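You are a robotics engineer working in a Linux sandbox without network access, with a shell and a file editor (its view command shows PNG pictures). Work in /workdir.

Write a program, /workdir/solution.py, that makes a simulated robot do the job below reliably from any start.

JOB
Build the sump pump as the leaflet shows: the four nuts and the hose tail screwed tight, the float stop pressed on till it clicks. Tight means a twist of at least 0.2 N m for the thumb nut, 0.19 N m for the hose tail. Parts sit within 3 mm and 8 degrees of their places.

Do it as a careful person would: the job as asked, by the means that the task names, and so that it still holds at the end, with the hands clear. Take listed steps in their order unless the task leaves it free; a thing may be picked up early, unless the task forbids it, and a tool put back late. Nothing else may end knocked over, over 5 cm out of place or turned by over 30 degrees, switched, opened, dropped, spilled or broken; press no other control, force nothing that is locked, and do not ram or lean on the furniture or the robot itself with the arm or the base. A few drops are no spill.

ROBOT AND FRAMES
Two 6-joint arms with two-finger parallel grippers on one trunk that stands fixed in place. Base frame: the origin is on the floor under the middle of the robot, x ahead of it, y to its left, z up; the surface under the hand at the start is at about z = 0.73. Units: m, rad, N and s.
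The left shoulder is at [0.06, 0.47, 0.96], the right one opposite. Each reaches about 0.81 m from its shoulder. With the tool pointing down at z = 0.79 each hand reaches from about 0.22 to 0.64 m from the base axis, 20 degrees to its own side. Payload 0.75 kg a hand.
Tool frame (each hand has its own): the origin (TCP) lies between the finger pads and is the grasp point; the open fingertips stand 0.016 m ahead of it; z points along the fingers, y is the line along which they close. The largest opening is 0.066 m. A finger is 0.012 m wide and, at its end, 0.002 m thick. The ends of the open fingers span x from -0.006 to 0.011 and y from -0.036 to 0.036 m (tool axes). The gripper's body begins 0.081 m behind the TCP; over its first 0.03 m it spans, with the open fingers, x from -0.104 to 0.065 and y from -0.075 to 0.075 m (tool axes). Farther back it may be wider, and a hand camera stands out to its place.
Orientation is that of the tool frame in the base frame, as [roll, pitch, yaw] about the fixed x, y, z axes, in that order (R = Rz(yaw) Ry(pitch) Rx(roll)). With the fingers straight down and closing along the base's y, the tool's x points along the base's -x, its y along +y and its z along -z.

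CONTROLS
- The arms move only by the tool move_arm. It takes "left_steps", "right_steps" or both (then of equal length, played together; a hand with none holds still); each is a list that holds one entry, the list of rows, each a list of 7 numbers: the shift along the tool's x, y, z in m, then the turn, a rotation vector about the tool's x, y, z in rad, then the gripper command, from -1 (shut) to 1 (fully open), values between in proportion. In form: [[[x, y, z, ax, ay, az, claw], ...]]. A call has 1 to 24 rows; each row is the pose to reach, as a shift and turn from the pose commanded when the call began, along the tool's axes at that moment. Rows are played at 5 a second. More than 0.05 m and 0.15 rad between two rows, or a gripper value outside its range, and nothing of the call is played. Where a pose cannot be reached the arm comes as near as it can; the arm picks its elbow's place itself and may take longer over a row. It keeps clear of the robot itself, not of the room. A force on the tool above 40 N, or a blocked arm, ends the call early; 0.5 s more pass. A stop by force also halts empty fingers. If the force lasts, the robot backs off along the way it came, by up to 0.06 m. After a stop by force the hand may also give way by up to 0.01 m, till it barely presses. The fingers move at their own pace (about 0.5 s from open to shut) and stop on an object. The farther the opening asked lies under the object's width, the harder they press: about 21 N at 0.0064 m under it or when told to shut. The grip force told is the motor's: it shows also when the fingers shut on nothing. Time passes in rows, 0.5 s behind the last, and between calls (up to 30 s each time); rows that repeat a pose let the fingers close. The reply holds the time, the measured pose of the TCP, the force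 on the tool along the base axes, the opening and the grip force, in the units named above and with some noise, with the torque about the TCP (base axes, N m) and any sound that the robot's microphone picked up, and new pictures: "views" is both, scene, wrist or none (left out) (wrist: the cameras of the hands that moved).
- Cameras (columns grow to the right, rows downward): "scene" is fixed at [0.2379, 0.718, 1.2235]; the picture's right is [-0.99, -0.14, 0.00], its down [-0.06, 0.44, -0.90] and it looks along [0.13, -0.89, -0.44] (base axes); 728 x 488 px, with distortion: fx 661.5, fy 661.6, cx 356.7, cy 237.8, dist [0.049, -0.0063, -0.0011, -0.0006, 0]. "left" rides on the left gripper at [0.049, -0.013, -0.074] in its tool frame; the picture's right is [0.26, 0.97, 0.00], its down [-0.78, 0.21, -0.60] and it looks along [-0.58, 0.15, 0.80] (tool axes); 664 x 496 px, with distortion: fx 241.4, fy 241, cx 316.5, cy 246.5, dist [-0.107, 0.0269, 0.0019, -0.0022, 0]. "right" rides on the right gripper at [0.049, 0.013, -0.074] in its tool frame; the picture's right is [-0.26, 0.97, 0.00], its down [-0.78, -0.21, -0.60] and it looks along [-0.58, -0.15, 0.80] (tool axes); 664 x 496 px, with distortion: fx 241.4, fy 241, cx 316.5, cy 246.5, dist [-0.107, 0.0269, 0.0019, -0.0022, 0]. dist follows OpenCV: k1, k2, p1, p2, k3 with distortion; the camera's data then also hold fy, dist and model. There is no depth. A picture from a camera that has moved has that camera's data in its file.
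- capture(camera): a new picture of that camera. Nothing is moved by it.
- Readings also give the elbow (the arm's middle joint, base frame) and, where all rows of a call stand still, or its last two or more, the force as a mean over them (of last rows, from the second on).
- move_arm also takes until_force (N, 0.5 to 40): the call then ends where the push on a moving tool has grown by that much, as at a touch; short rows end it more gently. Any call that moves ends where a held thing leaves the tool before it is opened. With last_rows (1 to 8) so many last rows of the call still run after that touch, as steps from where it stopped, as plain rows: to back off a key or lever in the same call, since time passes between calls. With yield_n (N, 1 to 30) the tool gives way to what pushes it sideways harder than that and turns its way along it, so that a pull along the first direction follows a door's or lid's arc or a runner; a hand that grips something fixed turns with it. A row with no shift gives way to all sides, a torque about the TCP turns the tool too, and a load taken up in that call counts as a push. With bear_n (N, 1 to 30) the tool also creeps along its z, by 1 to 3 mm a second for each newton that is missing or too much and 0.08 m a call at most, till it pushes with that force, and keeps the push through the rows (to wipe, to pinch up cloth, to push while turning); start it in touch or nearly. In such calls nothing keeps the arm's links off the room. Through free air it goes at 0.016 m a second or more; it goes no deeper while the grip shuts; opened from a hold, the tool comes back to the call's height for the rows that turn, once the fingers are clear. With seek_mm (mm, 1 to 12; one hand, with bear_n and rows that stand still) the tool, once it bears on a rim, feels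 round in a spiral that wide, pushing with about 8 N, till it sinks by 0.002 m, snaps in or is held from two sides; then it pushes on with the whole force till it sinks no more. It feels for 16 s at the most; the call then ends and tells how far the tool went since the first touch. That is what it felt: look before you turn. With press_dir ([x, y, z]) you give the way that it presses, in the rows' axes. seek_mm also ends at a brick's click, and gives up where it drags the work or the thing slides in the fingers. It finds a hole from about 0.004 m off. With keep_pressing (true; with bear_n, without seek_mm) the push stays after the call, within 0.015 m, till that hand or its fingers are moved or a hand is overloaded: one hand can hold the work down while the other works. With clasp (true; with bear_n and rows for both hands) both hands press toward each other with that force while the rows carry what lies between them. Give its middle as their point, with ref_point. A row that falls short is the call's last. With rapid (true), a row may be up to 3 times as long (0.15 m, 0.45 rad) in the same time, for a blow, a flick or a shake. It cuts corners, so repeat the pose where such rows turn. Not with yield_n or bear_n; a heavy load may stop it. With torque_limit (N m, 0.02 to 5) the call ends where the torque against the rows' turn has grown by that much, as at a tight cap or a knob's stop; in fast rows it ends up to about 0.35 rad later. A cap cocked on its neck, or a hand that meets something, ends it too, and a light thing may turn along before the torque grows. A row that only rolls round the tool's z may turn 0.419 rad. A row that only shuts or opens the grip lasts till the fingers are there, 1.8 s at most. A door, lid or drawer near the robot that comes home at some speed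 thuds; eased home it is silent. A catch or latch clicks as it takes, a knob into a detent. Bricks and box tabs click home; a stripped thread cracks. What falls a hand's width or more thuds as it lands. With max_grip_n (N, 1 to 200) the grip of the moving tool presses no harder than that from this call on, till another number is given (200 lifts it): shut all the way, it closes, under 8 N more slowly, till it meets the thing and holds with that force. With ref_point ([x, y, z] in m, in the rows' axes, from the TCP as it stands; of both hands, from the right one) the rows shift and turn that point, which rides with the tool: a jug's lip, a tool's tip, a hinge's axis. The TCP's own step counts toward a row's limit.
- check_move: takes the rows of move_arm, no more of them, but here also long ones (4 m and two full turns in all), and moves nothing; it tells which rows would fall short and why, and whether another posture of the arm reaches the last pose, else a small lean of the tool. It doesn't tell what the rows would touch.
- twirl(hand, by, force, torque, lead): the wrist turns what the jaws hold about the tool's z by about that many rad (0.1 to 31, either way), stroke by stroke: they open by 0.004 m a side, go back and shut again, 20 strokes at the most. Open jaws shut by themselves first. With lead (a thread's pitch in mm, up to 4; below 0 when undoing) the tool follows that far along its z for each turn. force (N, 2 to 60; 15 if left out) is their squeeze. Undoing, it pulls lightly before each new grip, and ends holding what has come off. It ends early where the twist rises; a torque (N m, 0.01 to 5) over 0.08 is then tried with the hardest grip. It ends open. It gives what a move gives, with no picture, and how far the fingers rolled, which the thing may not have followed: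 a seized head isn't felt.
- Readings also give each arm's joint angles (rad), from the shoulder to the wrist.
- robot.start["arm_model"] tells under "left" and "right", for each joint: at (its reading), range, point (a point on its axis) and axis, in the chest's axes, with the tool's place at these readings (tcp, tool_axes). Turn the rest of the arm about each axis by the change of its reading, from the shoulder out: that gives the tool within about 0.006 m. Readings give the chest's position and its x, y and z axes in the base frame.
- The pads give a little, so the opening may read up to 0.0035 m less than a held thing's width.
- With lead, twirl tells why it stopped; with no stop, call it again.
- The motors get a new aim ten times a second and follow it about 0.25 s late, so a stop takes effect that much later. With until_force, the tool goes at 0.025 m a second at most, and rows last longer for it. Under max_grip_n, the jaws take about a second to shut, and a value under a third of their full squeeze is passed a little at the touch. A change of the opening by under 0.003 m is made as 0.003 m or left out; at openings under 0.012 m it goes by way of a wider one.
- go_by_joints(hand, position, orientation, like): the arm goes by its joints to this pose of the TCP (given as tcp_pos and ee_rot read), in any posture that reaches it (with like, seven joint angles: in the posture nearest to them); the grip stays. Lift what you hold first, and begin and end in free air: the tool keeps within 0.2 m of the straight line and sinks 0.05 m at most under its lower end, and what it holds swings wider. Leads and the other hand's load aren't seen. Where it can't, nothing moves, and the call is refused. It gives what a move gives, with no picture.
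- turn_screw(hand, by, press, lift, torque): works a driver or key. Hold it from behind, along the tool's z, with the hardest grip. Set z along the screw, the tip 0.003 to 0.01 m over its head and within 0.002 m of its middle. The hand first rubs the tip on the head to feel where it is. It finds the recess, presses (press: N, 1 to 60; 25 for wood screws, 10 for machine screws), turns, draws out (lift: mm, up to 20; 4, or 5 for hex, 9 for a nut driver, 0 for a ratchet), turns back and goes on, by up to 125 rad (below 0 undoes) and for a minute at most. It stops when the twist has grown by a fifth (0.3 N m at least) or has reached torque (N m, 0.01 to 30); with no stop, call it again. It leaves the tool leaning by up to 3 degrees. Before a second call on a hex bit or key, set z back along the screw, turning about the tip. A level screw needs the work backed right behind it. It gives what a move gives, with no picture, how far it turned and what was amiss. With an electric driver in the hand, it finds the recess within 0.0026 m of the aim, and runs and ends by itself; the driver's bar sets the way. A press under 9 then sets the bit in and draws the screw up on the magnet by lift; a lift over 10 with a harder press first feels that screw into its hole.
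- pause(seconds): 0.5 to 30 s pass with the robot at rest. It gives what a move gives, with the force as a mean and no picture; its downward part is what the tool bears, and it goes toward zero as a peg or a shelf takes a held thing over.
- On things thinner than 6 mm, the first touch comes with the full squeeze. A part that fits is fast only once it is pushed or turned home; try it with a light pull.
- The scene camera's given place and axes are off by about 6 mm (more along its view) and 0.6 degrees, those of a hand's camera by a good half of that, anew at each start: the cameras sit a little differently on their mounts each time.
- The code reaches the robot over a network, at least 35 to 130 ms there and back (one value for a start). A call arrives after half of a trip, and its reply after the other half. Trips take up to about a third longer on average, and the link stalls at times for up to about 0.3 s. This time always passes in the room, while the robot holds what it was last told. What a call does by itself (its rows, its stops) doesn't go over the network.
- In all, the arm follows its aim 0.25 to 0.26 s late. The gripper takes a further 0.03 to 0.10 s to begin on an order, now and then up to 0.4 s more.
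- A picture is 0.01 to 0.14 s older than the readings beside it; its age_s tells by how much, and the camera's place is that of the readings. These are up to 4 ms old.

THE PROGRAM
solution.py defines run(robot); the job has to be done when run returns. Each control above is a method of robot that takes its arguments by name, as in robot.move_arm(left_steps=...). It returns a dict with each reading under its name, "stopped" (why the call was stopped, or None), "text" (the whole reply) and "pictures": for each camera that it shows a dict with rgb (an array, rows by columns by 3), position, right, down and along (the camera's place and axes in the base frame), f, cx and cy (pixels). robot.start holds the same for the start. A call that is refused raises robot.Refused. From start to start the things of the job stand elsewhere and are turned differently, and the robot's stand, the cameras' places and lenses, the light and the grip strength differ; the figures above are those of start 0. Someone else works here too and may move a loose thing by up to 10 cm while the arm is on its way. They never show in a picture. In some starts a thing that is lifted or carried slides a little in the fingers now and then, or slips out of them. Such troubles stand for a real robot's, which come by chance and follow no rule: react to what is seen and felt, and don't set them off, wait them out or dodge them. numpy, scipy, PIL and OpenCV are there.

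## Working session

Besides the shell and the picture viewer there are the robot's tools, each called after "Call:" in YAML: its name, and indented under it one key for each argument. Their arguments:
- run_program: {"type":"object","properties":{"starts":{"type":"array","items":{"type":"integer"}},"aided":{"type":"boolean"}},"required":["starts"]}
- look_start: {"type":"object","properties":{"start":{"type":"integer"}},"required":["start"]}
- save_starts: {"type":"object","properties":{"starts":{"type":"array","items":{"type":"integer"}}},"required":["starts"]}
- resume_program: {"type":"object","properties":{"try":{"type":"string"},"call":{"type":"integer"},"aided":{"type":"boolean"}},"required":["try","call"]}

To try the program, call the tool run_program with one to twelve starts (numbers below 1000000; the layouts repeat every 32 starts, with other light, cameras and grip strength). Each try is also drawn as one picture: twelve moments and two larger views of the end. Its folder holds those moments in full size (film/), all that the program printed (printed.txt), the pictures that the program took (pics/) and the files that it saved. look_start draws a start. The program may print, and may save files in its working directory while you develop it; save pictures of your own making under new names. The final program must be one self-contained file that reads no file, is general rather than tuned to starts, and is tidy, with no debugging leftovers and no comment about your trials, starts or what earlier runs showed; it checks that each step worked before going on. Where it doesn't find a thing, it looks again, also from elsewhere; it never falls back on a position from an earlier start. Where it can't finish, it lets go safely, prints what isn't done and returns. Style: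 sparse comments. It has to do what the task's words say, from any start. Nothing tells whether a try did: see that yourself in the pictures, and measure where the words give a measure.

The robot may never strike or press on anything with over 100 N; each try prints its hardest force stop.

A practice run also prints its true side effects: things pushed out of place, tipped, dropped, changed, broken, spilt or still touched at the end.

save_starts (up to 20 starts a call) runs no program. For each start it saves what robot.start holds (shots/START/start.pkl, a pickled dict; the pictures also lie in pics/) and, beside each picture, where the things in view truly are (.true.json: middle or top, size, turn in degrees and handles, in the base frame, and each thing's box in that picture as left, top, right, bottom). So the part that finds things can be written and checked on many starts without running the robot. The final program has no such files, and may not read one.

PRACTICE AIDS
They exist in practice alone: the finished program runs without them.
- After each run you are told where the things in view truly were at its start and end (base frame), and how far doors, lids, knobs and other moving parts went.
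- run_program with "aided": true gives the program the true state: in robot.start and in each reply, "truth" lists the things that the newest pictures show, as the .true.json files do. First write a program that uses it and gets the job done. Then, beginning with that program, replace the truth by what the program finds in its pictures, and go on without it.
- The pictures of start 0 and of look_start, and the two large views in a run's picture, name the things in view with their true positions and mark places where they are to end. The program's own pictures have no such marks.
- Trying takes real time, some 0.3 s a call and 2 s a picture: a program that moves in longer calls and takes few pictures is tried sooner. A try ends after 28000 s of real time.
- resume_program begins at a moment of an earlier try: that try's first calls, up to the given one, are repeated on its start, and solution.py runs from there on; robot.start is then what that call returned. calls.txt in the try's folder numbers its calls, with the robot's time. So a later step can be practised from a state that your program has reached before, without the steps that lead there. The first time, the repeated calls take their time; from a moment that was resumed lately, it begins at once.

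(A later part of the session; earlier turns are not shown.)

Call:
run_program:
  starts: [161,162,164,165,172,174,175,113,183,184,187,191]
  aided: true

```text
start 161: the program ran to its end; ended at 2138 s after 1465 calls; force stops 0; side effects: none; picture: runs/047_start161/film.png
truly, at the start (base frame, m): pump foot middle [0.402, -0.032, 0.794], turned -90.0 degrees; inlet screen middle [0.524, 0.08, 0.75], turned 148.0 degrees; ceramic shaft middle [0.547, 0.022, 0.779], turned -90.0 degrees; thrust bush middle [0.299, 0.166, 0.746], turned -25.0 degrees; pump casing middle [0.517, 0.257, 0.764], turned 73.0 degrees; impeller middle [0.519, -0.099, 0.764], turned 45.0 degrees; casing seal middle [0.541, -0.188, 0.754], turned -90.0 degrees; pump motor middle [0.512, -0.354, 0.781], turned -132.0 degrees; stud washer middle [0.403, 0.135, 0.751], turned -90.0 degrees; stud washer middle [0.403, 0.187, 0.751], turned -90.0 degrees; stud washer middle [0.348, 0.135, 0.751], turned -90.0 degrees; stud washer middle [0.348, 0.187, 0.751], turned -90.0 degrees; check valve middle [0.304, 0.1, 0.759], turned -1.0 degrees; switch float middle [0.331, -0.422, 0.76], turned -15.0 degrees; thumb nut middle [0.259, -0.141, 0.739], turned -144.0 degrees; thumb nut middle [0.26, -0.013, 0.743], turned 90.0 degrees
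truly, at the end (base frame, m): pump foot middle [0.402, -0.032, 0.794], turned -91.0 degrees; pump casing middle [0.401, -0.063, 0.794], turned -91.0 degrees; pump motor middle [0.403, -0.037, 0.835], turned -92.0 degrees; stud washer middle [0.45, 0.008, 0.803], turned 27.0 degrees; switch float middle [0.405, 0.06, 0.78], turned 133.0 degrees; thumb nut middle [0.45, 0.008, 0.811], turned -49.0 degrees; thumb nut middle [0.356, 0.011, 0.811], turned -114.0 degrees; hose tail middle [0.4, -0.126, 0.828], turned -109.0 degrees
The pump is built.

start 162: the program ran to its end; ended at 1960 s after 1266 calls; force stops 0; side effects: none; picture: runs/047_start162/film.png
truly, at the start (base frame, m): pump foot middle [0.455, -0.077, 0.794], turned -90.0 degrees; inlet screen middle [0.316, 0.13, 0.748], turned -170.0 degrees; ceramic shaft middle [0.6, -0.021, 0.779], turned -90.0 degrees; thrust bush middle [0.558, -0.257, 0.746], turned -138.0 degrees; pump casing middle [0.56, 0.194, 0.764], turned -90.0 degrees; impeller middle [0.458, -0.317, 0.764], turned -38.0 degrees; casing seal middle [0.595, -0.231, 0.754], turned -90.0 degrees; pump motor middle [0.588, -0.447, 0.781], turned -12.0 degrees; stud washer middle [0.455, 0.09, 0.751], turned -90.0 degrees; stud washer middle [0.455, 0.142, 0.751], turned -90.0 degrees; stud washer middle [0.4, 0.09, 0.751], turned -90.0 degrees; stud washer middle [0.4, 0.142, 0.751], turned -90.0 degrees; check valve middle [0.678, 0.201, 0.737], turned -95.0 degrees; switch float middle [0.475, -0.451, 0.76], turned 76.0 degrees; thumb nut middle [0.589, -0.054, 0.749], turned 83.0 degrees; thumb nut middle [0.314, -0.056, 0.739], turned 118.0 degrees
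truly, at the end (base frame, m): pump foot middle [0.422, -0.101, 0.794], turned -106.0 degrees; inlet screen middle [0.42, -0.106, 0.762], turned 112.0 degrees; pump casing middle [0.413, -0.131, 0.794], turned -106.0 degrees; pump motor middle [0.42, -0.105, 0.835], turned -106.0 degrees; stud washer middle [0.478, -0.074, 0.803], turned 7.0 degrees; stud washer middle [0.387, -0.048, 0.803], turned -74.0 degrees; stud washer middle [0.453, -0.164, 0.803], turned -89.0 degrees; check valve middle [0.396, -0.192, 0.809], turned 27.0 degrees; switch float middle [0.446, -0.012, 0.78], turned 153.0 degrees; thumb nut middle [0.362, -0.139, 0.811], turned -54.0 degrees; thumb nut middle [0.478, -0.073, 0.811], turned 100.0 degrees; thumb nut middle [0.453, -0.164, 0.811], turned 16.0 degrees; thumb nut middle [0.388, -0.048, 0.811], turned -129.0 degrees; hose tail middle [0.396, -0.191, 0.828], turned -26.0 degrees
The pump is built.

start 164: the program ran to its end; ended at 2230 s after 1456 calls; force stops 0; side effects: none; picture: runs/047_start164/film.png
truly, at the start (base frame, m): pump foot middle [0.453, 0.025, 0.794], turned -90.0 degrees; inlet screen middle [0.598, 0.15, 0.75], turned -90.0 degrees; ceramic shaft middle [0.598, 0.08, 0.779], turned -90.0 degrees; thrust bush middle [0.526, 0.171, 0.746], turned 131.0 degrees; pump casing middle [0.565, 0.292, 0.764], turned 108.0 degrees; impeller middle [0.324, 0.067, 0.764], turned 19.0 degrees; casing seal middle [0.593, -0.13, 0.754], turned -90.0 degrees; pump motor middle [0.573, -0.303, 0.781], turned 81.0 degrees; stud washer middle [0.453, 0.192, 0.751], turned -90.0 degrees; stud washer middle [0.453, 0.244, 0.751], turned -90.0 degrees; stud washer middle [0.398, 0.192, 0.751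], turned -90.0 degrees; stud washer middle [0.398, 0.244, 0.751], turned -90.0 degrees; check valve middle [0.289, 0.154, 0.737], turned -78.0 degrees; switch float middle [0.284, -0.332, 0.751], turned 87.0 degrees; thumb nut middle [0.324, -0.062, 0.749], turned -24.0 degrees; thumb nut middle [0.507, -0.188, 0.749], turned -52.0 degrees
truly, at the end (base frame, m): pump foot middle [0.44, 0.026, 0.794], turned -87.0 degrees; inlet screen middle [0.44, 0.02, 0.762], turned -102.0 degrees; pump casing middle [0.441, -0.004, 0.794], turned -87.0 degrees; pump motor middle [0.44, 0.021, 0.835], turned -87.0 degrees; stud washer middle [0.484, 0.07, 0.803], turned -25.0 degrees; switch float middle [0.434, 0.118, 0.78], turned -143.0 degrees; thumb nut middle [0.391, 0.065, 0.811], turned -88.0 degrees; thumb nut middle [0.489, -0.024, 0.811], turned 168.0 degrees; thumb nut middle [0.485, 0.07, 0.811], turned -84.0 degrees; thumb nut middle [0.396, -0.029, 0.811], turned -123.0 degrees; hose tail middle [0.444, -0.067, 0.828], turned -84.0 degrees; float stop middle [0.435, 0.119, 0.845], turned -32.0 degrees
The pump is built.

start 165: the program ran to its end; ended at 1833 s after 1205 calls; force stops 0; side effects: none; picture: runs/047_start165/film.png
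truly, at the start (base frame, m): pump foot middle [0.453, -0.175, 0.794], turned -90.0 degrees; inlet screen middle [0.329, -0.089, 0.75], turned 39.0 degrees; ceramic shaft middle [0.598, -0.12, 0.779], turned -90.0 degrees; thrust bush middle [0.601, -0.328, 0.746], turned 19.0 degrees; pump casing middle [0.558, 0.095, 0.764], turned -90.0 degrees; impeller middle [0.617, -0.18, 0.764], turned 38.0 degrees; casing seal middle [0.593, -0.33, 0.754], turned -90.0 degrees; pump motor middle [0.596, -0.506, 0.781], turned -93.0 degrees; stud washer middle [0.453, -0.008, 0.751], turned -90.0 degrees; stud washer middle [0.453, 0.044, 0.751], turned -90.0 degrees; stud washer middle [0.398, -0.008, 0.751], turned -90.0 degrees; stud washer middle [0.398, 0.044, 0.751], turned -90.0 degrees; check valve middle [0.401, 0.181, 0.759], turned -103.0 degrees; switch float middle [0.433, -0.616, 0.751], turned -2.0 degrees; thumb nut middle [0.551, -0.212, 0.749], turned -106.0 degrees; thumb nut middle [0.627, -0.266, 0.749], turned -88.0 degrees
truly, at the end (base frame, m): pump foot middle [0.453, -0.177, 0.794], turned -91.0 degrees; inlet screen middle [0.453, -0.182, 0.762], turned 23.0 degrees; pump casing middle [0.453, -0.208, 0.794], turned -91.0 degrees; pump motor middle [0.453, -0.182, 0.835], turned -91.0 degrees; stud washer middle [0.5, -0.136, 0.803], turned -91.0 degrees; stud washer middle [0.405, -0.228, 0.803], turned -152.0 degrees; stud washer middle [0.406, -0.135, 0.803], turned 134.0 degrees; check valve middle [0.452, -0.271, 0.809], turned -60.0 degrees; switch float middle [0.455, -0.084, 0.78], turned -47.0 degrees; thumb nut middle [0.499, -0.23, 0.811], turned 167.0 degrees; thumb nut middle [0.5, -0.136, 0.811], turned -132.0 degrees; thumb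 nut middle [0.406, -0.134, 0.811], turned -101.0 degrees; thumb nut middle [0.405, -0.228, 0.811], turned 37.0 degrees; hose tail middle [0.452, -0.271, 0.828], turned 81.0 degrees; float stop middle [0.454, -0.084, 0.845], turned -79.0 degrees; sump pump board middle [0.483, -0.18, 0.742], turned -90.0 degrees
The pump is built.

start 172: the program ran to its end; ended at 2411 s after 1598 calls; force stops 0; side effects: none; picture: runs/047_start172/film.png
truly, at the start (base frame, m): pump foot middle [0.494, 0.006, 0.794], turned -91.0 degrees; inlet screen middle [0.643, 0.127, 0.75], turned -91.0 degrees; ceramic shaft middle [0.641, 0.057, 0.779], turned -91.0 degrees; thrust bush middle [0.637, -0.267, 0.746], turned -176.0 degrees; pump casing middle [0.631, 0.326, 0.764], turned -151.0 degrees; impeller middle [0.629, -0.012, 0.764], turned -3.0 degrees; casing seal middle [0.63, -0.153, 0.754], turned -91.0 degrees; pump motor middle [0.538, -0.316, 0.781], turned 85.0 degrees; stud washer middle [0.499, 0.173, 0.751], turned -91.0 degrees; stud washer middle [0.5, 0.224, 0.751], turned -91.0 degrees; stud washer middle [0.444, 0.174, 0.751], turned -91.0 degrees; stud washer middle [0.445, 0.226, 0.751], turned -91.0 degrees; check valve middle [0.471, 0.377, 0.759], turned 91.0 degrees; switch float middle [0.362, -0.28, 0.76], turned 113.0 degrees; thumb nut middle [0.447, -0.217, 0.749], turned 139.0 degrees; thumb nut middle [0.538, -0.179, 0.749], turned -117.0 degrees
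truly, at the end (base frame, m): pump foot middle [0.472, -0.008, 0.794], turned -95.0 degrees; inlet screen middle [0.472, -0.012, 0.762], turned -126.0 degrees; pump casing middle [0.469, -0.038, 0.794], turned -95.0 degrees; pump motor middle [0.472, -0.012, 0.835], turned -95.0 degrees; stud washer middle [0.515, -0.064, 0.803], turned -26.0 degrees; stud washer middle [0.429, 0.038, 0.803], turned -140.0 degrees; stud washer middle [0.421, -0.055, 0.803], turned 68.0 degrees; stud washer middle [0.523, 0.03, 0.803], turned 45.0 degrees; switch float middle [0.48, 0.085, 0.78], turned 63.0 degrees; thumb nut middle [0.514, -0.064, 0.811], turned -177.0 degrees; thumb nut middle [0.42, -0.056, 0.811], turned 45.0 degrees; thumb nut middle [0.429, 0.038, 0.811], turned 165.0 degrees; thumb nut middle [0.522, 0.03, 0.811], turned -177.0 degrees; hose tail middle [0.463, -0.1, 0.828], turned 59.0 degrees; float stop middle [0.48, 0.085, 0.845], turned 119.0 degrees
The pump is built.

start 174: the program ran to its end; ended at 2083 s after 1328 calls; force stops 0; side effects: none; picture: runs/047_start174/film.png
truly, at the start (base frame, m): pump foot middle [0.481, -0.099, 0.794], turned -87.0 degrees; inlet screen middle [0.529, 0.101, 0.75], turned -173.0 degrees; ceramic shaft middle [0.622, -0.036, 0.779], turned -87.0 degrees; thrust bush middle [0.579, -0.086, 0.746], turned 113.0 degrees; pump casing middle [0.663, 0.212, 0.763], turned -87.0 degrees; impeller middle [0.488, -0.283, 0.764], turned -180.0 degrees; casing seal middle [0.629, -0.246, 0.754], turned -87.0 degrees; pump motor middle [0.644, -0.441, 0.781], turned 66.0 degrees; stud washer middle [0.472, 0.068, 0.751], turned -87.0 degrees; stud washer middle [0.469, 0.12, 0.751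], turned -87.0 degrees; stud washer middle [0.417, 0.065, 0.751], turned -87.0 degrees; stud washer middle [0.414, 0.117, 0.751], turned -87.0 degrees; check valve middle [0.487, 0.246, 0.759], turned -69.0 degrees; switch float middle [0.468, -0.395, 0.76], turned 150.0 degrees; thumb nut middle [0.38, -0.09, 0.749], turned 92.0 degrees; thumb nut middle [0.353, -0.37, 0.743], turned 91.0 degrees
truly, at the end (base frame, m): pump foot middle [0.447, -0.122, 0.794], turned -89.0 degrees; inlet screen middle [0.446, -0.127, 0.762], turned -98.0 degrees; pump casing middle [0.448, -0.153, 0.794], turned -90.0 degrees; pump motor middle [0.448, -0.127, 0.835], turned -89.0 degrees; stud washer middle [0.4, -0.08, 0.803], turned -101.0 degrees; stud washer middle [0.494, -0.08, 0.803], turned 168.0 degrees; stud washer middle [0.4, -0.174, 0.803], turned -148.0 degrees; check valve middle [0.448, -0.215, 0.809], turned -128.0 degrees; switch float middle [0.447, -0.029, 0.78], turned -180.0 degrees; thumb nut middle [0.494, -0.174, 0.811], turned 5.0 degrees; thumb nut middle [0.4, -0.175, 0.811], turned -15.0 degrees; thumb nut middle [0.4, -0.081, 0.811], turned 67.0 degrees; thumb nut middle [0.494, -0.08, 0.811], turned 164.0 degrees; hose tail middle [0.448, -0.216, 0.828], turned 63.0 degrees
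The pump is built.

start 175: the program ran to its end; ended at 2002 s after 1272 calls; force stops 0; side effects: none; picture: runs/047_start175/film.png
truly, at the start (base frame, m): pump foot middle [0.453, -0.075, 0.794], turned -90.0 degrees; inlet screen middle [0.597, 0.05, 0.75], turned -90.0 degrees; ceramic shaft middle [0.597, -0.02, 0.779], turned -90.0 degrees; thrust bush middle [0.623, 0.116, 0.746], turned -13.0 degrees; pump casing middle [0.485, 0.294, 0.764], turned 116.0 degrees; impeller middle [0.306, -0.3, 0.759], turned -155.0 degrees; casing seal middle [0.593, -0.23, 0.754], turned -90.0 degrees; pump motor middle [0.66, -0.386, 0.779], turned 76.0 degrees; stud washer middle [0.452, 0.092, 0.751], turned -90.0 degrees; stud washer middle [0.452, 0.144, 0.751], turned -90.0 degrees; stud washer middle [0.397, 0.091, 0.751], turned -90.0 degrees; stud washer middle [0.397, 0.143, 0.751], turned -90.0 degrees; check valve middle [0.35, 0.139, 0.759], turned -180.0 degrees; switch float middle [0.348, -0.388, 0.76], turned 114.0 degrees; thumb nut middle [0.365, -0.451, 0.749], turned -6.0 degrees; thumb nut middle [0.329, -0.222, 0.749], turned -98.0 degrees
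truly, at the end (base frame, m): pump foot middle [0.422, -0.098, 0.794], turned -82.0 degrees; inlet screen middle [0.422, -0.104, 0.762], turned -113.0 degrees; pump casing middle [0.426, -0.128, 0.794], turned -83.0 degrees; pump motor middle [0.423, -0.103, 0.835], turned -83.0 degrees; stud washer middle [0.37, -0.063, 0.803], turned -113.0 degrees; stud washer middle [0.463, -0.051, 0.803], turned -83.0 degrees; stud washer middle [0.382, -0.156, 0.803], turned -112.0 degrees; switch float middle [0.409, -0.007, 0.78], turned -119.0 degrees; thumb nut middle [0.37, -0.063, 0.811], turned 106.0 degrees; thumb nut middle [0.463, -0.05, 0.811], turned -114.0 degrees; thumb nut middle [0.475, -0.144, 0.811], turned 143.0 degrees; thumb nut middle [0.382, -0.156, 0.811], turned 169.0 degrees; hose tail middle [0.433, -0.191, 0.828], turned -112.0 degrees; float stop middle [0.409, -0.006, 0.845], turned -77.0 degrees
The pump is built.

start 113: the program ran to its end; ended at 1993 s after 1320 calls; force stops 0; side effects: none; picture: runs/047_start113/film.png
truly, at the start (base frame, m): pump foot middle [0.412, -0.113, 0.794], turned 80.0 degrees; inlet screen middle [0.623, 0.015, 0.75], turned 105.0 degrees; ceramic shaft middle [0.648, -0.07, 0.779], turned -90.0 degrees; thrust bush middle [0.681, -0.1, 0.746], turned 148.0 degrees; pump casing middle [0.608, 0.145, 0.764], turned -90.0 degrees; impeller middle [0.643, -0.19, 0.764], turned -90.0 degrees; casing seal middle [0.643, -0.28, 0.754], turned -90.0 degrees; pump motor middle [0.662, -0.477, 0.781], turned 105.0 degrees; stud washer middle [0.503, 0.042, 0.751], turned -90.0 degrees; stud washer middle [0.503, 0.094, 0.751], turned -90.0 degrees; stud washer middle [0.448, 0.042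, 0.751], turned -90.0 degrees; stud washer middle [0.448, 0.094, 0.751], turned -90.0 degrees; check valve middle [0.544, 0.258, 0.759], turned -62.0 degrees; switch float middle [0.377, -0.483, 0.76], turned -25.0 degrees; thumb nut middle [0.525, -0.401, 0.749], turned 112.0 degrees; thumb nut middle [0.466, -0.288, 0.749], turned 44.0 degrees
truly, at the end (base frame, m): pump foot middle [0.413, -0.113, 0.794], turned 80.0 degrees; inlet screen middle [0.414, -0.109, 0.762], turned 94.0 degrees; pump casing middle [0.418, -0.084, 0.794], turned 80.0 degrees; pump motor middle [0.414, -0.107, 0.835], turned 80.0 degrees; stud washer middle [0.359, -0.146, 0.803], turned -40.0 degrees; stud washer middle [0.451, -0.163, 0.803], turned 5.0 degrees; switch float middle [0.396, -0.204, 0.78], turned -66.0 degrees; thumb nut middle [0.359, -0.146, 0.811], turned 143.0 degrees; thumb nut middle [0.451, -0.163, 0.811], turned 71.0 degrees; thumb nut middle [0.376, -0.053, 0.811], turned -66.0 degrees; thumb nut middle [0.468, -0.07, 0.811], turned -48.0 degrees; hose tail middle [0.429, -0.022, 0.828], turned 81.0 degrees; float stop middle [0.396, -0.205, 0.845], turned 78.0 degrees
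The pump is built.

start 183: the program ran to its end; ended at 2184 s after 1488 calls; force stops 0; side effects: none; picture: runs/047_start183/film.png
truly, at the start (base frame, m): pump foot middle [0.46, -0.102, 0.794], turned 10.0 degrees; inlet screen middle [0.627, 0.102, 0.75], turned -17.0 degrees; ceramic shaft middle [0.648, 0.03, 0.779], turned -90.0 degrees; thrust bush middle [0.381, 0.105, 0.746], turned -31.0 degrees; pump casing middle [0.645, 0.303, 0.764], turned 129.0 degrees; impeller middle [0.659, -0.057, 0.764], turned 99.0 degrees; casing seal middle [0.643, -0.18, 0.754], turned -90.0 degrees; pump motor middle [0.63, -0.317, 0.781], turned 0.0 degrees; stud washer middle [0.503, 0.142, 0.751], turned -90.0 degrees; stud washer middle [0.503, 0.194, 0.751], turned -90.0 degrees; stud washer middle [0.448, 0.142, 0.751], turned -90.0 degrees; stud washer middle [0.448, 0.194, 0.751], turned -90.0 degrees; check valve middle [0.54, 0.132, 0.759], turned 47.0 degrees; switch float middle [0.355, -0.232, 0.753], turned -15.0 degrees; thumb nut middle [0.436, -0.444, 0.743], turned -178.0 degrees; thumb nut middle [0.418, -0.354, 0.749], turned -179.0 degrees
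truly, at the end (base frame, m): pump foot middle [0.446, -0.133, 0.793], turned 9.0 degrees; inlet screen middle [0.453, -0.132, 0.761], turned 83.0 degrees; pump casing middle [0.476, -0.129, 0.793], turned 10.0 degrees; pump motor middle [0.451, -0.132, 0.833], turned 9.0 degrees; stud washer middle [0.397, -0.094, 0.801], turned -153.0 degrees; stud washer middle [0.413, -0.187, 0.801], turned 0.0 degrees; stud washer middle [0.505, -0.17, 0.803], turned -97.0 degrees; check valve middle [0.537, -0.118, 0.809], turned -18.0 degrees; switch float middle [0.355, -0.148, 0.777], turned -155.0 degrees; thumb nut middle [0.505, -0.171, 0.811], turned 79.0 degrees; thumb nut middle [0.49, -0.078, 0.811], turned -156.0 degrees; thumb nut middle [0.397, -0.093, 0.809], turned -76.0 degrees; thumb nut middle [0.412, -0.186, 0.809], turned -43.0 degrees; hose tail middle [0.538, -0.118, 0.828], turned -97.0 degrees
The pump is built.

start 184: the program ran to its end; ended at 1435 s after 804 calls; force stops 0; side effects: sp washer1 on the floor; picture: runs/047_start184/film.png
truly, at the start (base frame, m): pump foot middle [0.491, 0.035, 0.794], turned -91.0 degrees; inlet screen middle [0.637, 0.159, 0.75], turned -91.0 degrees; ceramic shaft middle [0.637, 0.089, 0.779], turned -91.0 degrees; thrust bush middle [0.353, -0.166, 0.738], turned -91.0 degrees; pump casing middle [0.65, 0.376, 0.764], turned -61.0 degrees; impeller middle [0.631, -0.031, 0.764], turned -91.0 degrees; casing seal middle [0.63, -0.121, 0.754], turned -91.0 degrees; pump motor middle [0.657, -0.29, 0.781], turned 50.0 degrees; stud washer middle [0.493, 0.202, 0.751], turned -91.0 degrees; stud washer middle [0.493, 0.254, 0.751], turned -91.0 degrees; stud washer middle [0.438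, 0.203, 0.751], turned -91.0 degrees; stud washer middle [0.438, 0.255, 0.751], turned -91.0 degrees; check valve middle [0.372, 0.244, 0.759], turned -53.0 degrees; switch float middle [0.49, -0.18, 0.76], turned -90.0 degrees; thumb nut middle [0.487, -0.241, 0.749], turned -158.0 degrees; thumb nut middle [0.378, -0.088, 0.749], turned 12.0 degrees
truly, at the end (base frame, m): pump foot middle [0.472, 0.021, 0.794], turned -88.0 degrees; inlet screen middle [0.472, 0.016, 0.762], turned -119.0 degrees; pump casing middle [0.473, -0.009, 0.794], turned -88.0 degrees; pump motor middle [0.473, 0.016, 0.835], turned -88.0 degrees; check valve middle [0.372, 0.244, 0.759], turned -53.0 degrees; switch float middle [0.49, -0.18, 0.76], turned -90.0 degrees; thumb nut middle [0.378, -0.088, 0.749], turned 12.0 degrees; thumb nut middle [0.445, -0.307, 0.749], turned -4.0 degrees; thumb nut middle [0.5, -0.128, 0.749], turned 64.0 degrees; hose tail middle [0.382, 0.372, 0.766], turned -4.0 degrees; float stop middle [0.384, 0.054, 0.75], turned -75.0 degrees
Stopped: the stud washer is not where it was.
Not done: stud washer, stud washer, stud washer, stud washer, thumb nut, thumb nut, thumb nut, thumb nut, check valve, hose tail, switch float, float stop

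start 187: the program ran to its end; ended at 1262 s after 626 calls; force stops 1, the hardest at 48 N; side effects: none; picture: runs/047_start187/film.png
truly, at the start (base frame, m): pump foot middle [0.386, 0.036, 0.793], turned -175.0 degrees; inlet screen middle [0.597, 0.106, 0.75], turned -90.0 degrees; ceramic shaft middle [0.597, 0.036, 0.779], turned -90.0 degrees; thrust bush middle [0.507, -0.124, 0.746], turned -112.0 degrees; pump casing middle [0.497, 0.37, 0.764], turned -92.0 degrees; impeller middle [0.431, -0.087, 0.764], turned -180.0 degrees; casing seal middle [0.592, -0.174, 0.754], turned -90.0 degrees; pump motor middle [0.495, -0.432, 0.78], turned 41.0 degrees; stud washer middle [0.452, 0.149, 0.751], turned -90.0 degrees; stud washer middle [0.452, 0.201, 0.751], turned -90.0 degrees; stud washer middle [0.397, 0.149, 0.751], turned -90.0 degrees; stud washer middle [0.397, 0.201, 0.751], turned -90.0 degrees; check valve middle [0.349, 0.158, 0.759], turned 0.0 degrees; switch float middle [0.521, -0.177, 0.76], turned -21.0 degrees; thumb nut middle [0.651, -0.32, 0.739], turned -9.0 degrees; thumb nut middle [0.307, -0.204, 0.743], turned 94.0 degrees
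truly, at the end (base frame, m): pump foot middle [0.386, 0.036, 0.793], turned -175.0 degrees; inlet screen middle [0.597, 0.106, 0.75], turned -90.0 degrees; ceramic shaft middle [0.354, -0.01, 0.756], turned 21.0 degrees; thrust bush middle [0.507, -0.125, 0.746], turned -112.0 degrees; pump casing middle [0.499, 0.288, 0.764], turned -96.0 degrees; impeller middle [0.432, -0.088, 0.764], turned 180.0 degrees; casing seal middle [0.592, -0.174, 0.754], turned -90.0 degrees; pump motor middle [0.495, -0.432, 0.78], turned 41.0 degrees; stud washer middle [0.452, 0.149, 0.751], turned -90.0 degrees; stud washer middle [0.452, 0.201, 0.751], turned -90.0 degrees; stud washer middle [0.397, 0.149, 0.751], turned -90.0 degrees; stud washer middle [0.397, 0.201, 0.751], turned -90.0 degrees; check valve middle [0.349, 0.158, 0.759], turned 0.0 degrees; switch float middle [0.521, -0.178, 0.76], turned -21.0 degrees; thumb nut middle [0.651, -0.32, 0.739], turned -10.0 degrees; thumb nut middle [0.307, -0.204, 0.743], turned 94.0 degrees
Stopped: the ceramic shaft is not where it was.
Not done: ceramic shaft, inlet screen, thrust bush, pump casing, impeller, casing seal, pump motor, stud washer, stud washer, stud washer, stud washer, thumb nut, thumb nut, thumb nut, thumb nut, check valve, hose tail, switch float, float stop

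start 191: the program ran to its end; ended at 2744 s after 1792 calls; force stops 0; side effects: none; picture: runs/047_start191/film.png
truly, at the start (base frame, m): pump foot middle [0.493, -0.087, 0.794], turned -89.0 degrees; inlet screen middle [0.362, 0.017, 0.75], turned 108.0 degrees; ceramic shaft middle [0.637, -0.029, 0.779], turned -89.0 degrees; thrust bush middle [0.594, 0.135, 0.746], turned 73.0 degrees; pump casing middle [0.649, 0.261, 0.764], turned 110.0 degrees; impeller middle [0.442, -0.254, 0.764], turned -125.0 degrees; casing seal middle [0.635, -0.239, 0.754], turned -89.0 degrees; pump motor middle [0.602, -0.358, 0.781], turned -9.0 degrees; stud washer middle [0.49, 0.08, 0.751], turned -89.0 degrees; stud washer middle [0.489, 0.132, 0.751], turned -89.0 degrees; stud washer middle [0.435, 0.079, 0.751], turned -89.0 degrees; stud washer middle [0.434, 0.131, 0.751], turned -89.0 degrees; check valve middle [0.373, 0.251, 0.759], turned 114.0 degrees; switch float middle [0.376, -0.111, 0.76], turned -64.0 degrees; thumb nut middle [0.657, -0.122, 0.749], turned -155.0 degrees; thumb nut middle [0.595, -0.122, 0.749], turned 85.0 degrees
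truly, at the end (base frame, m): pump foot middle [0.461, -0.11, 0.794], turned -104.0 degrees; inlet screen middle [0.461, -0.115, 0.762], turned 83.0 degrees; pump casing middle [0.454, -0.139, 0.794], turned -104.0 degrees; pump motor middle [0.46, -0.114, 0.835], turned -104.0 degrees; stud washer middle [0.425, -0.058, 0.803], turned -104.0 degrees; stud washer middle [0.404, -0.15, 0.803], turned -45.0 degrees; stud washer middle [0.494, -0.172, 0.803], turned -89.0 degrees; stud washer middle [0.517, -0.081, 0.803], turned 153.0 degrees; check valve middle [0.438, -0.2, 0.809], turned 40.0 degrees; switch float middle [0.484, -0.019, 0.78], turned 71.0 degrees; thumb nut middle [0.403, -0.15, 0.811], turned 108.0 degrees; thumb nut middle [0.517, -0.081, 0.811], turned 62.0 degrees; thumb nut middle [0.426, -0.058, 0.811], turned 31.0 degrees; thumb nut middle [0.495, -0.172, 0.811], turned -129.0 degrees; hose tail middle [0.439, -0.2, 0.828], turned 100.0 degrees; float stop middle [0.484, -0.02, 0.845], turned 168.0 degrees
The pump is built.
```

```bash
cd /workdir; python3 dev/sum.py 047 | cut -c1-600
```

```text
047_start113 last 18stop@1319 t1989 real3118 cpu148 | 00shaft@112:w,w,T87(the ceramic shaft does not go in),w 01screen@171:NOPLAN,R 03casing@321:R,!250,T250(the left arm: stopped in row 6 (left hand): the held thing lef),T260(the pump casing is not where it was) 07washer@472:w 08washer@508:w 11nut@696:5.00/44/1.1 12nut@859:5.50/51/1.1 13nut@967:5/41/1.3 14nut@1112:5/50/0.9 16tail@1234:5/20/0.6 18stop@1319:h1314(snap) | 
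047_start161 last 18stop@1463 t2132 real3301 cpu167 | 03casing@232:T202(the pump casing has to be aimed anew) 06motor@346:w 11nut@588:5/43/0.8 12nut@710:5/41/0.7 13nut@953:!723,T723(the right arm: stopped in row 11 (right hand): the held thing ),5.00/53/0.7 14nut@1226:R,1/69/1.1 16tail@1348:5/20/0.6 17float@1423:R 18stop@1463:h1458(snap) | 
047_start162 last 18stop@1265 t1954 real3109 cpu157 | 00shaft@115:w 01screen@180:T125(the inlet screen is not where it was) 09washer@467:w 10washer@502:w,w 11nut@613:5/41/0.4 12nut@731:5/41/1.0 13nut@856:5/44/0.8 14nut@978:5/39/1.1 15valve@1072:T995(something is in the way of the fingers at the check valve),R 16tail@1183:R,5/21/0.4 18stop@1265:h1260(snap) | 
047_start164 last 18stop@1453 t2222 real3361 cpu218 | 03casing@258:T198(the pump casing is not where it was) 04impeller@301:w 07washer@510:R,w,h430(thud),T431(the stud washer does not come free),R,T455(the stud washer has to be aimed anew),R,w,w 10washer@605:w 11nut@737:5/41/0.8 12nut@868:w,5/42/1.2 13nut@1032:R,5/42/1.1 14nut@1167:5/38/0.9 15valve@1236:R 16tail@1339:5/20/-0.2 17float@1414:R 18stop@1453:w,h1448(snap) | 
047_start165 last 18stop@1204 t1828 real2898 cpu153 | 02bush@219:T144(something is in the way of the fingers at the thrust bush),R 08washer@435:w 11nut@615:5/44/0.8 12nut@725:5/41/0.9 13nut@840:w,5/40/0.6 14nut@963:5/38/1.3 16tail@1114:R,5/20/0.1 18stop@1204:h1199(snap) | 
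047_start172 last 18stop@1596 t2404 real3675 cpu174 | near@104:R 03casing@292:R 07washer@486:R,w,w 08washer@535:w,T514(the stud washer does not go in) 11nut@797:T608(the thumb nut is not where it was),5.00/50/0.8 12nut@980:w,5/64/1.2 13nut@1208:R,5.00/56/1.1 14nut@1349:5.50/43/0.9 16tail@1486:5/20/-0.3 17float@1558:R 18stop@1596:h1591(snap) | 
047_start174 last 18stop@1327 t2078 real3129 cpu154 | near@103:R 01screen@173:w 09washer@483:w,w 10washer@516:w 11nut@632:5/42/1.0 12nut@762:5/42/0.6 13nut@926:5.50/45/1.7 14nut@1056:5/38/1.5 15valve@1117:R 16tail@1223:R,5/20/0.8 17float@1289:T1225(the switch float is not where it was) 18stop@1327:h1322(snap) | 
047_start175 last 18stop@1271 t1996 real3037 cpu154 | 00shaft@116:w 02bush@198:w,w 03casing@243:T214(the pump casing has to be aimed anew) 04impeller@292:w 07washer@401:w 10washer@522:R 11nut@638:w,5/44/0.8 12nut@758:5/41/0.6 13nut@901:5.50/42/0.9 14nut@1037:w,5/39/0.7 16tail@1171:5/21/0.2 17float@1236:T1173(the switch float is not where it was) 18stop@1271:h1266(snap) | 
047_start183 last 18stop@1487 t2179 real3348 cpu165 | near@102:R 01screen@213:R 02bush@259:w 03casing@329:R,w,w 04impeller@376:w 06motor@459:w 07washer@491:w 08washer@528:w 10washer@627:R,w 11nut@822:5.50/53/1.3 12nut@966:T845(the thumb nut does not go in),5.50/44/1.2 13nut@1086:5/44/0.6 14nut@1218:5/43/1.1 15valve@1279:R 16tail@1404:R,5/20/0.7 18stop@1487:h1483(snap) | 
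047_start184 last 06motor@378 t584 real772 cpu67 | 00shaft@109:w 04impeller@278:w 06motor@378:R,w | R,w,w,h428(thud),T429(the stud washer does not come free),R,w,w,T490(the stud washer does not come free),w,w,T527(the stud washer does not go in),w,w,T544(the stud washer does not go in),w,w,T563(the stud washer does not go in),R,w,w,w,h581(thud, thud),chk,chk,T649(the stud washer fell off),T661(the fingers missed the stud washer),T732(the stud washer is not where it was)
047_start187 last near@54 t108 real260 cpu60 |  | w,T85(the ceramic shaft does not go in),chk,chk,T138(the ceramic shaft fell off),NOPLAN,!148,T148(the left arm: stopped in row 5 (left hand): the force on the t),NOPLAN,NOPLAN,NOPLAN,T296(no way was found to move the ceramic shaft),T371(the ceramic shaft is not where it was),T475(the fingers missed the ceramic shaft),T564(something is in the way of the fingers at the ceramic shaft),T609(the ceramic shaft is not where it was)
047_start191 last 18stop@1791 t2738 real4220 cpu190 | near@127:R,R 00shaft@182:w,w,T156(the ceramic shaft does not go in),w 02bush@299:R 03casing@364:R 05seal@441:w 07washer@509:w,w,w 09washer@607:T554(the fingers missed the stud washer),w,w,w 10washer@765:T623(the fingers missed the stud washer),T658(the fingers missed the stud washer),T684(the fingers missed the stud washer),T713(the fingers missed the stud washer),w 11nut@888:w,5/42/1.2 12nut@1016:5/43/1.4 13nut@1361:R,5.00/142/0.5 14nut@1537:5.50/57/1.3 15valve@1596:R 16tail@1706:R,5/20/0.4 18stop@1791:h1787(snap) | 
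```

```bash
cd /workdir; ls; wc -l src/*; cat solution.py
```

```text
dev
final.py
old
pics
runs
shots
solution.py
src
start0
tools_truth.py
   102 src/a_geom.py
   191 src/b_shape.py
   194 src/c_vision.py
    49 src/d_kin.py
   300 src/e_hand.py
   142 src/f_parts.py
   273 src/g_find.py
    77 src/h_foot.py
   256 src/i_bench.py
   349 src/j_handling.py
   415 src/k_fitting.py
  2348 total
exec(open('/workdir/dev/full.py').read())
LIMIT.update(troubles=10,real=6200)
_full=run
def prep(b):
    LIMIT.update(until='11nut',troubles=5)
    part=min((p for p in b.parts if p.kind is NUT and p.place is None),key=lambda q:norm(q.middle-b.foot.middle))
    seat=next(s for s in b.seats if not s.done)
    b.persist(lambda:b.bring(part,b.site(seat),0.023),5)
def run(robot):
    if robot.start['t']>100: resumed('046_start152/ck_trouble635.pkl',prep)(robot)
    else: _full(robot)
```

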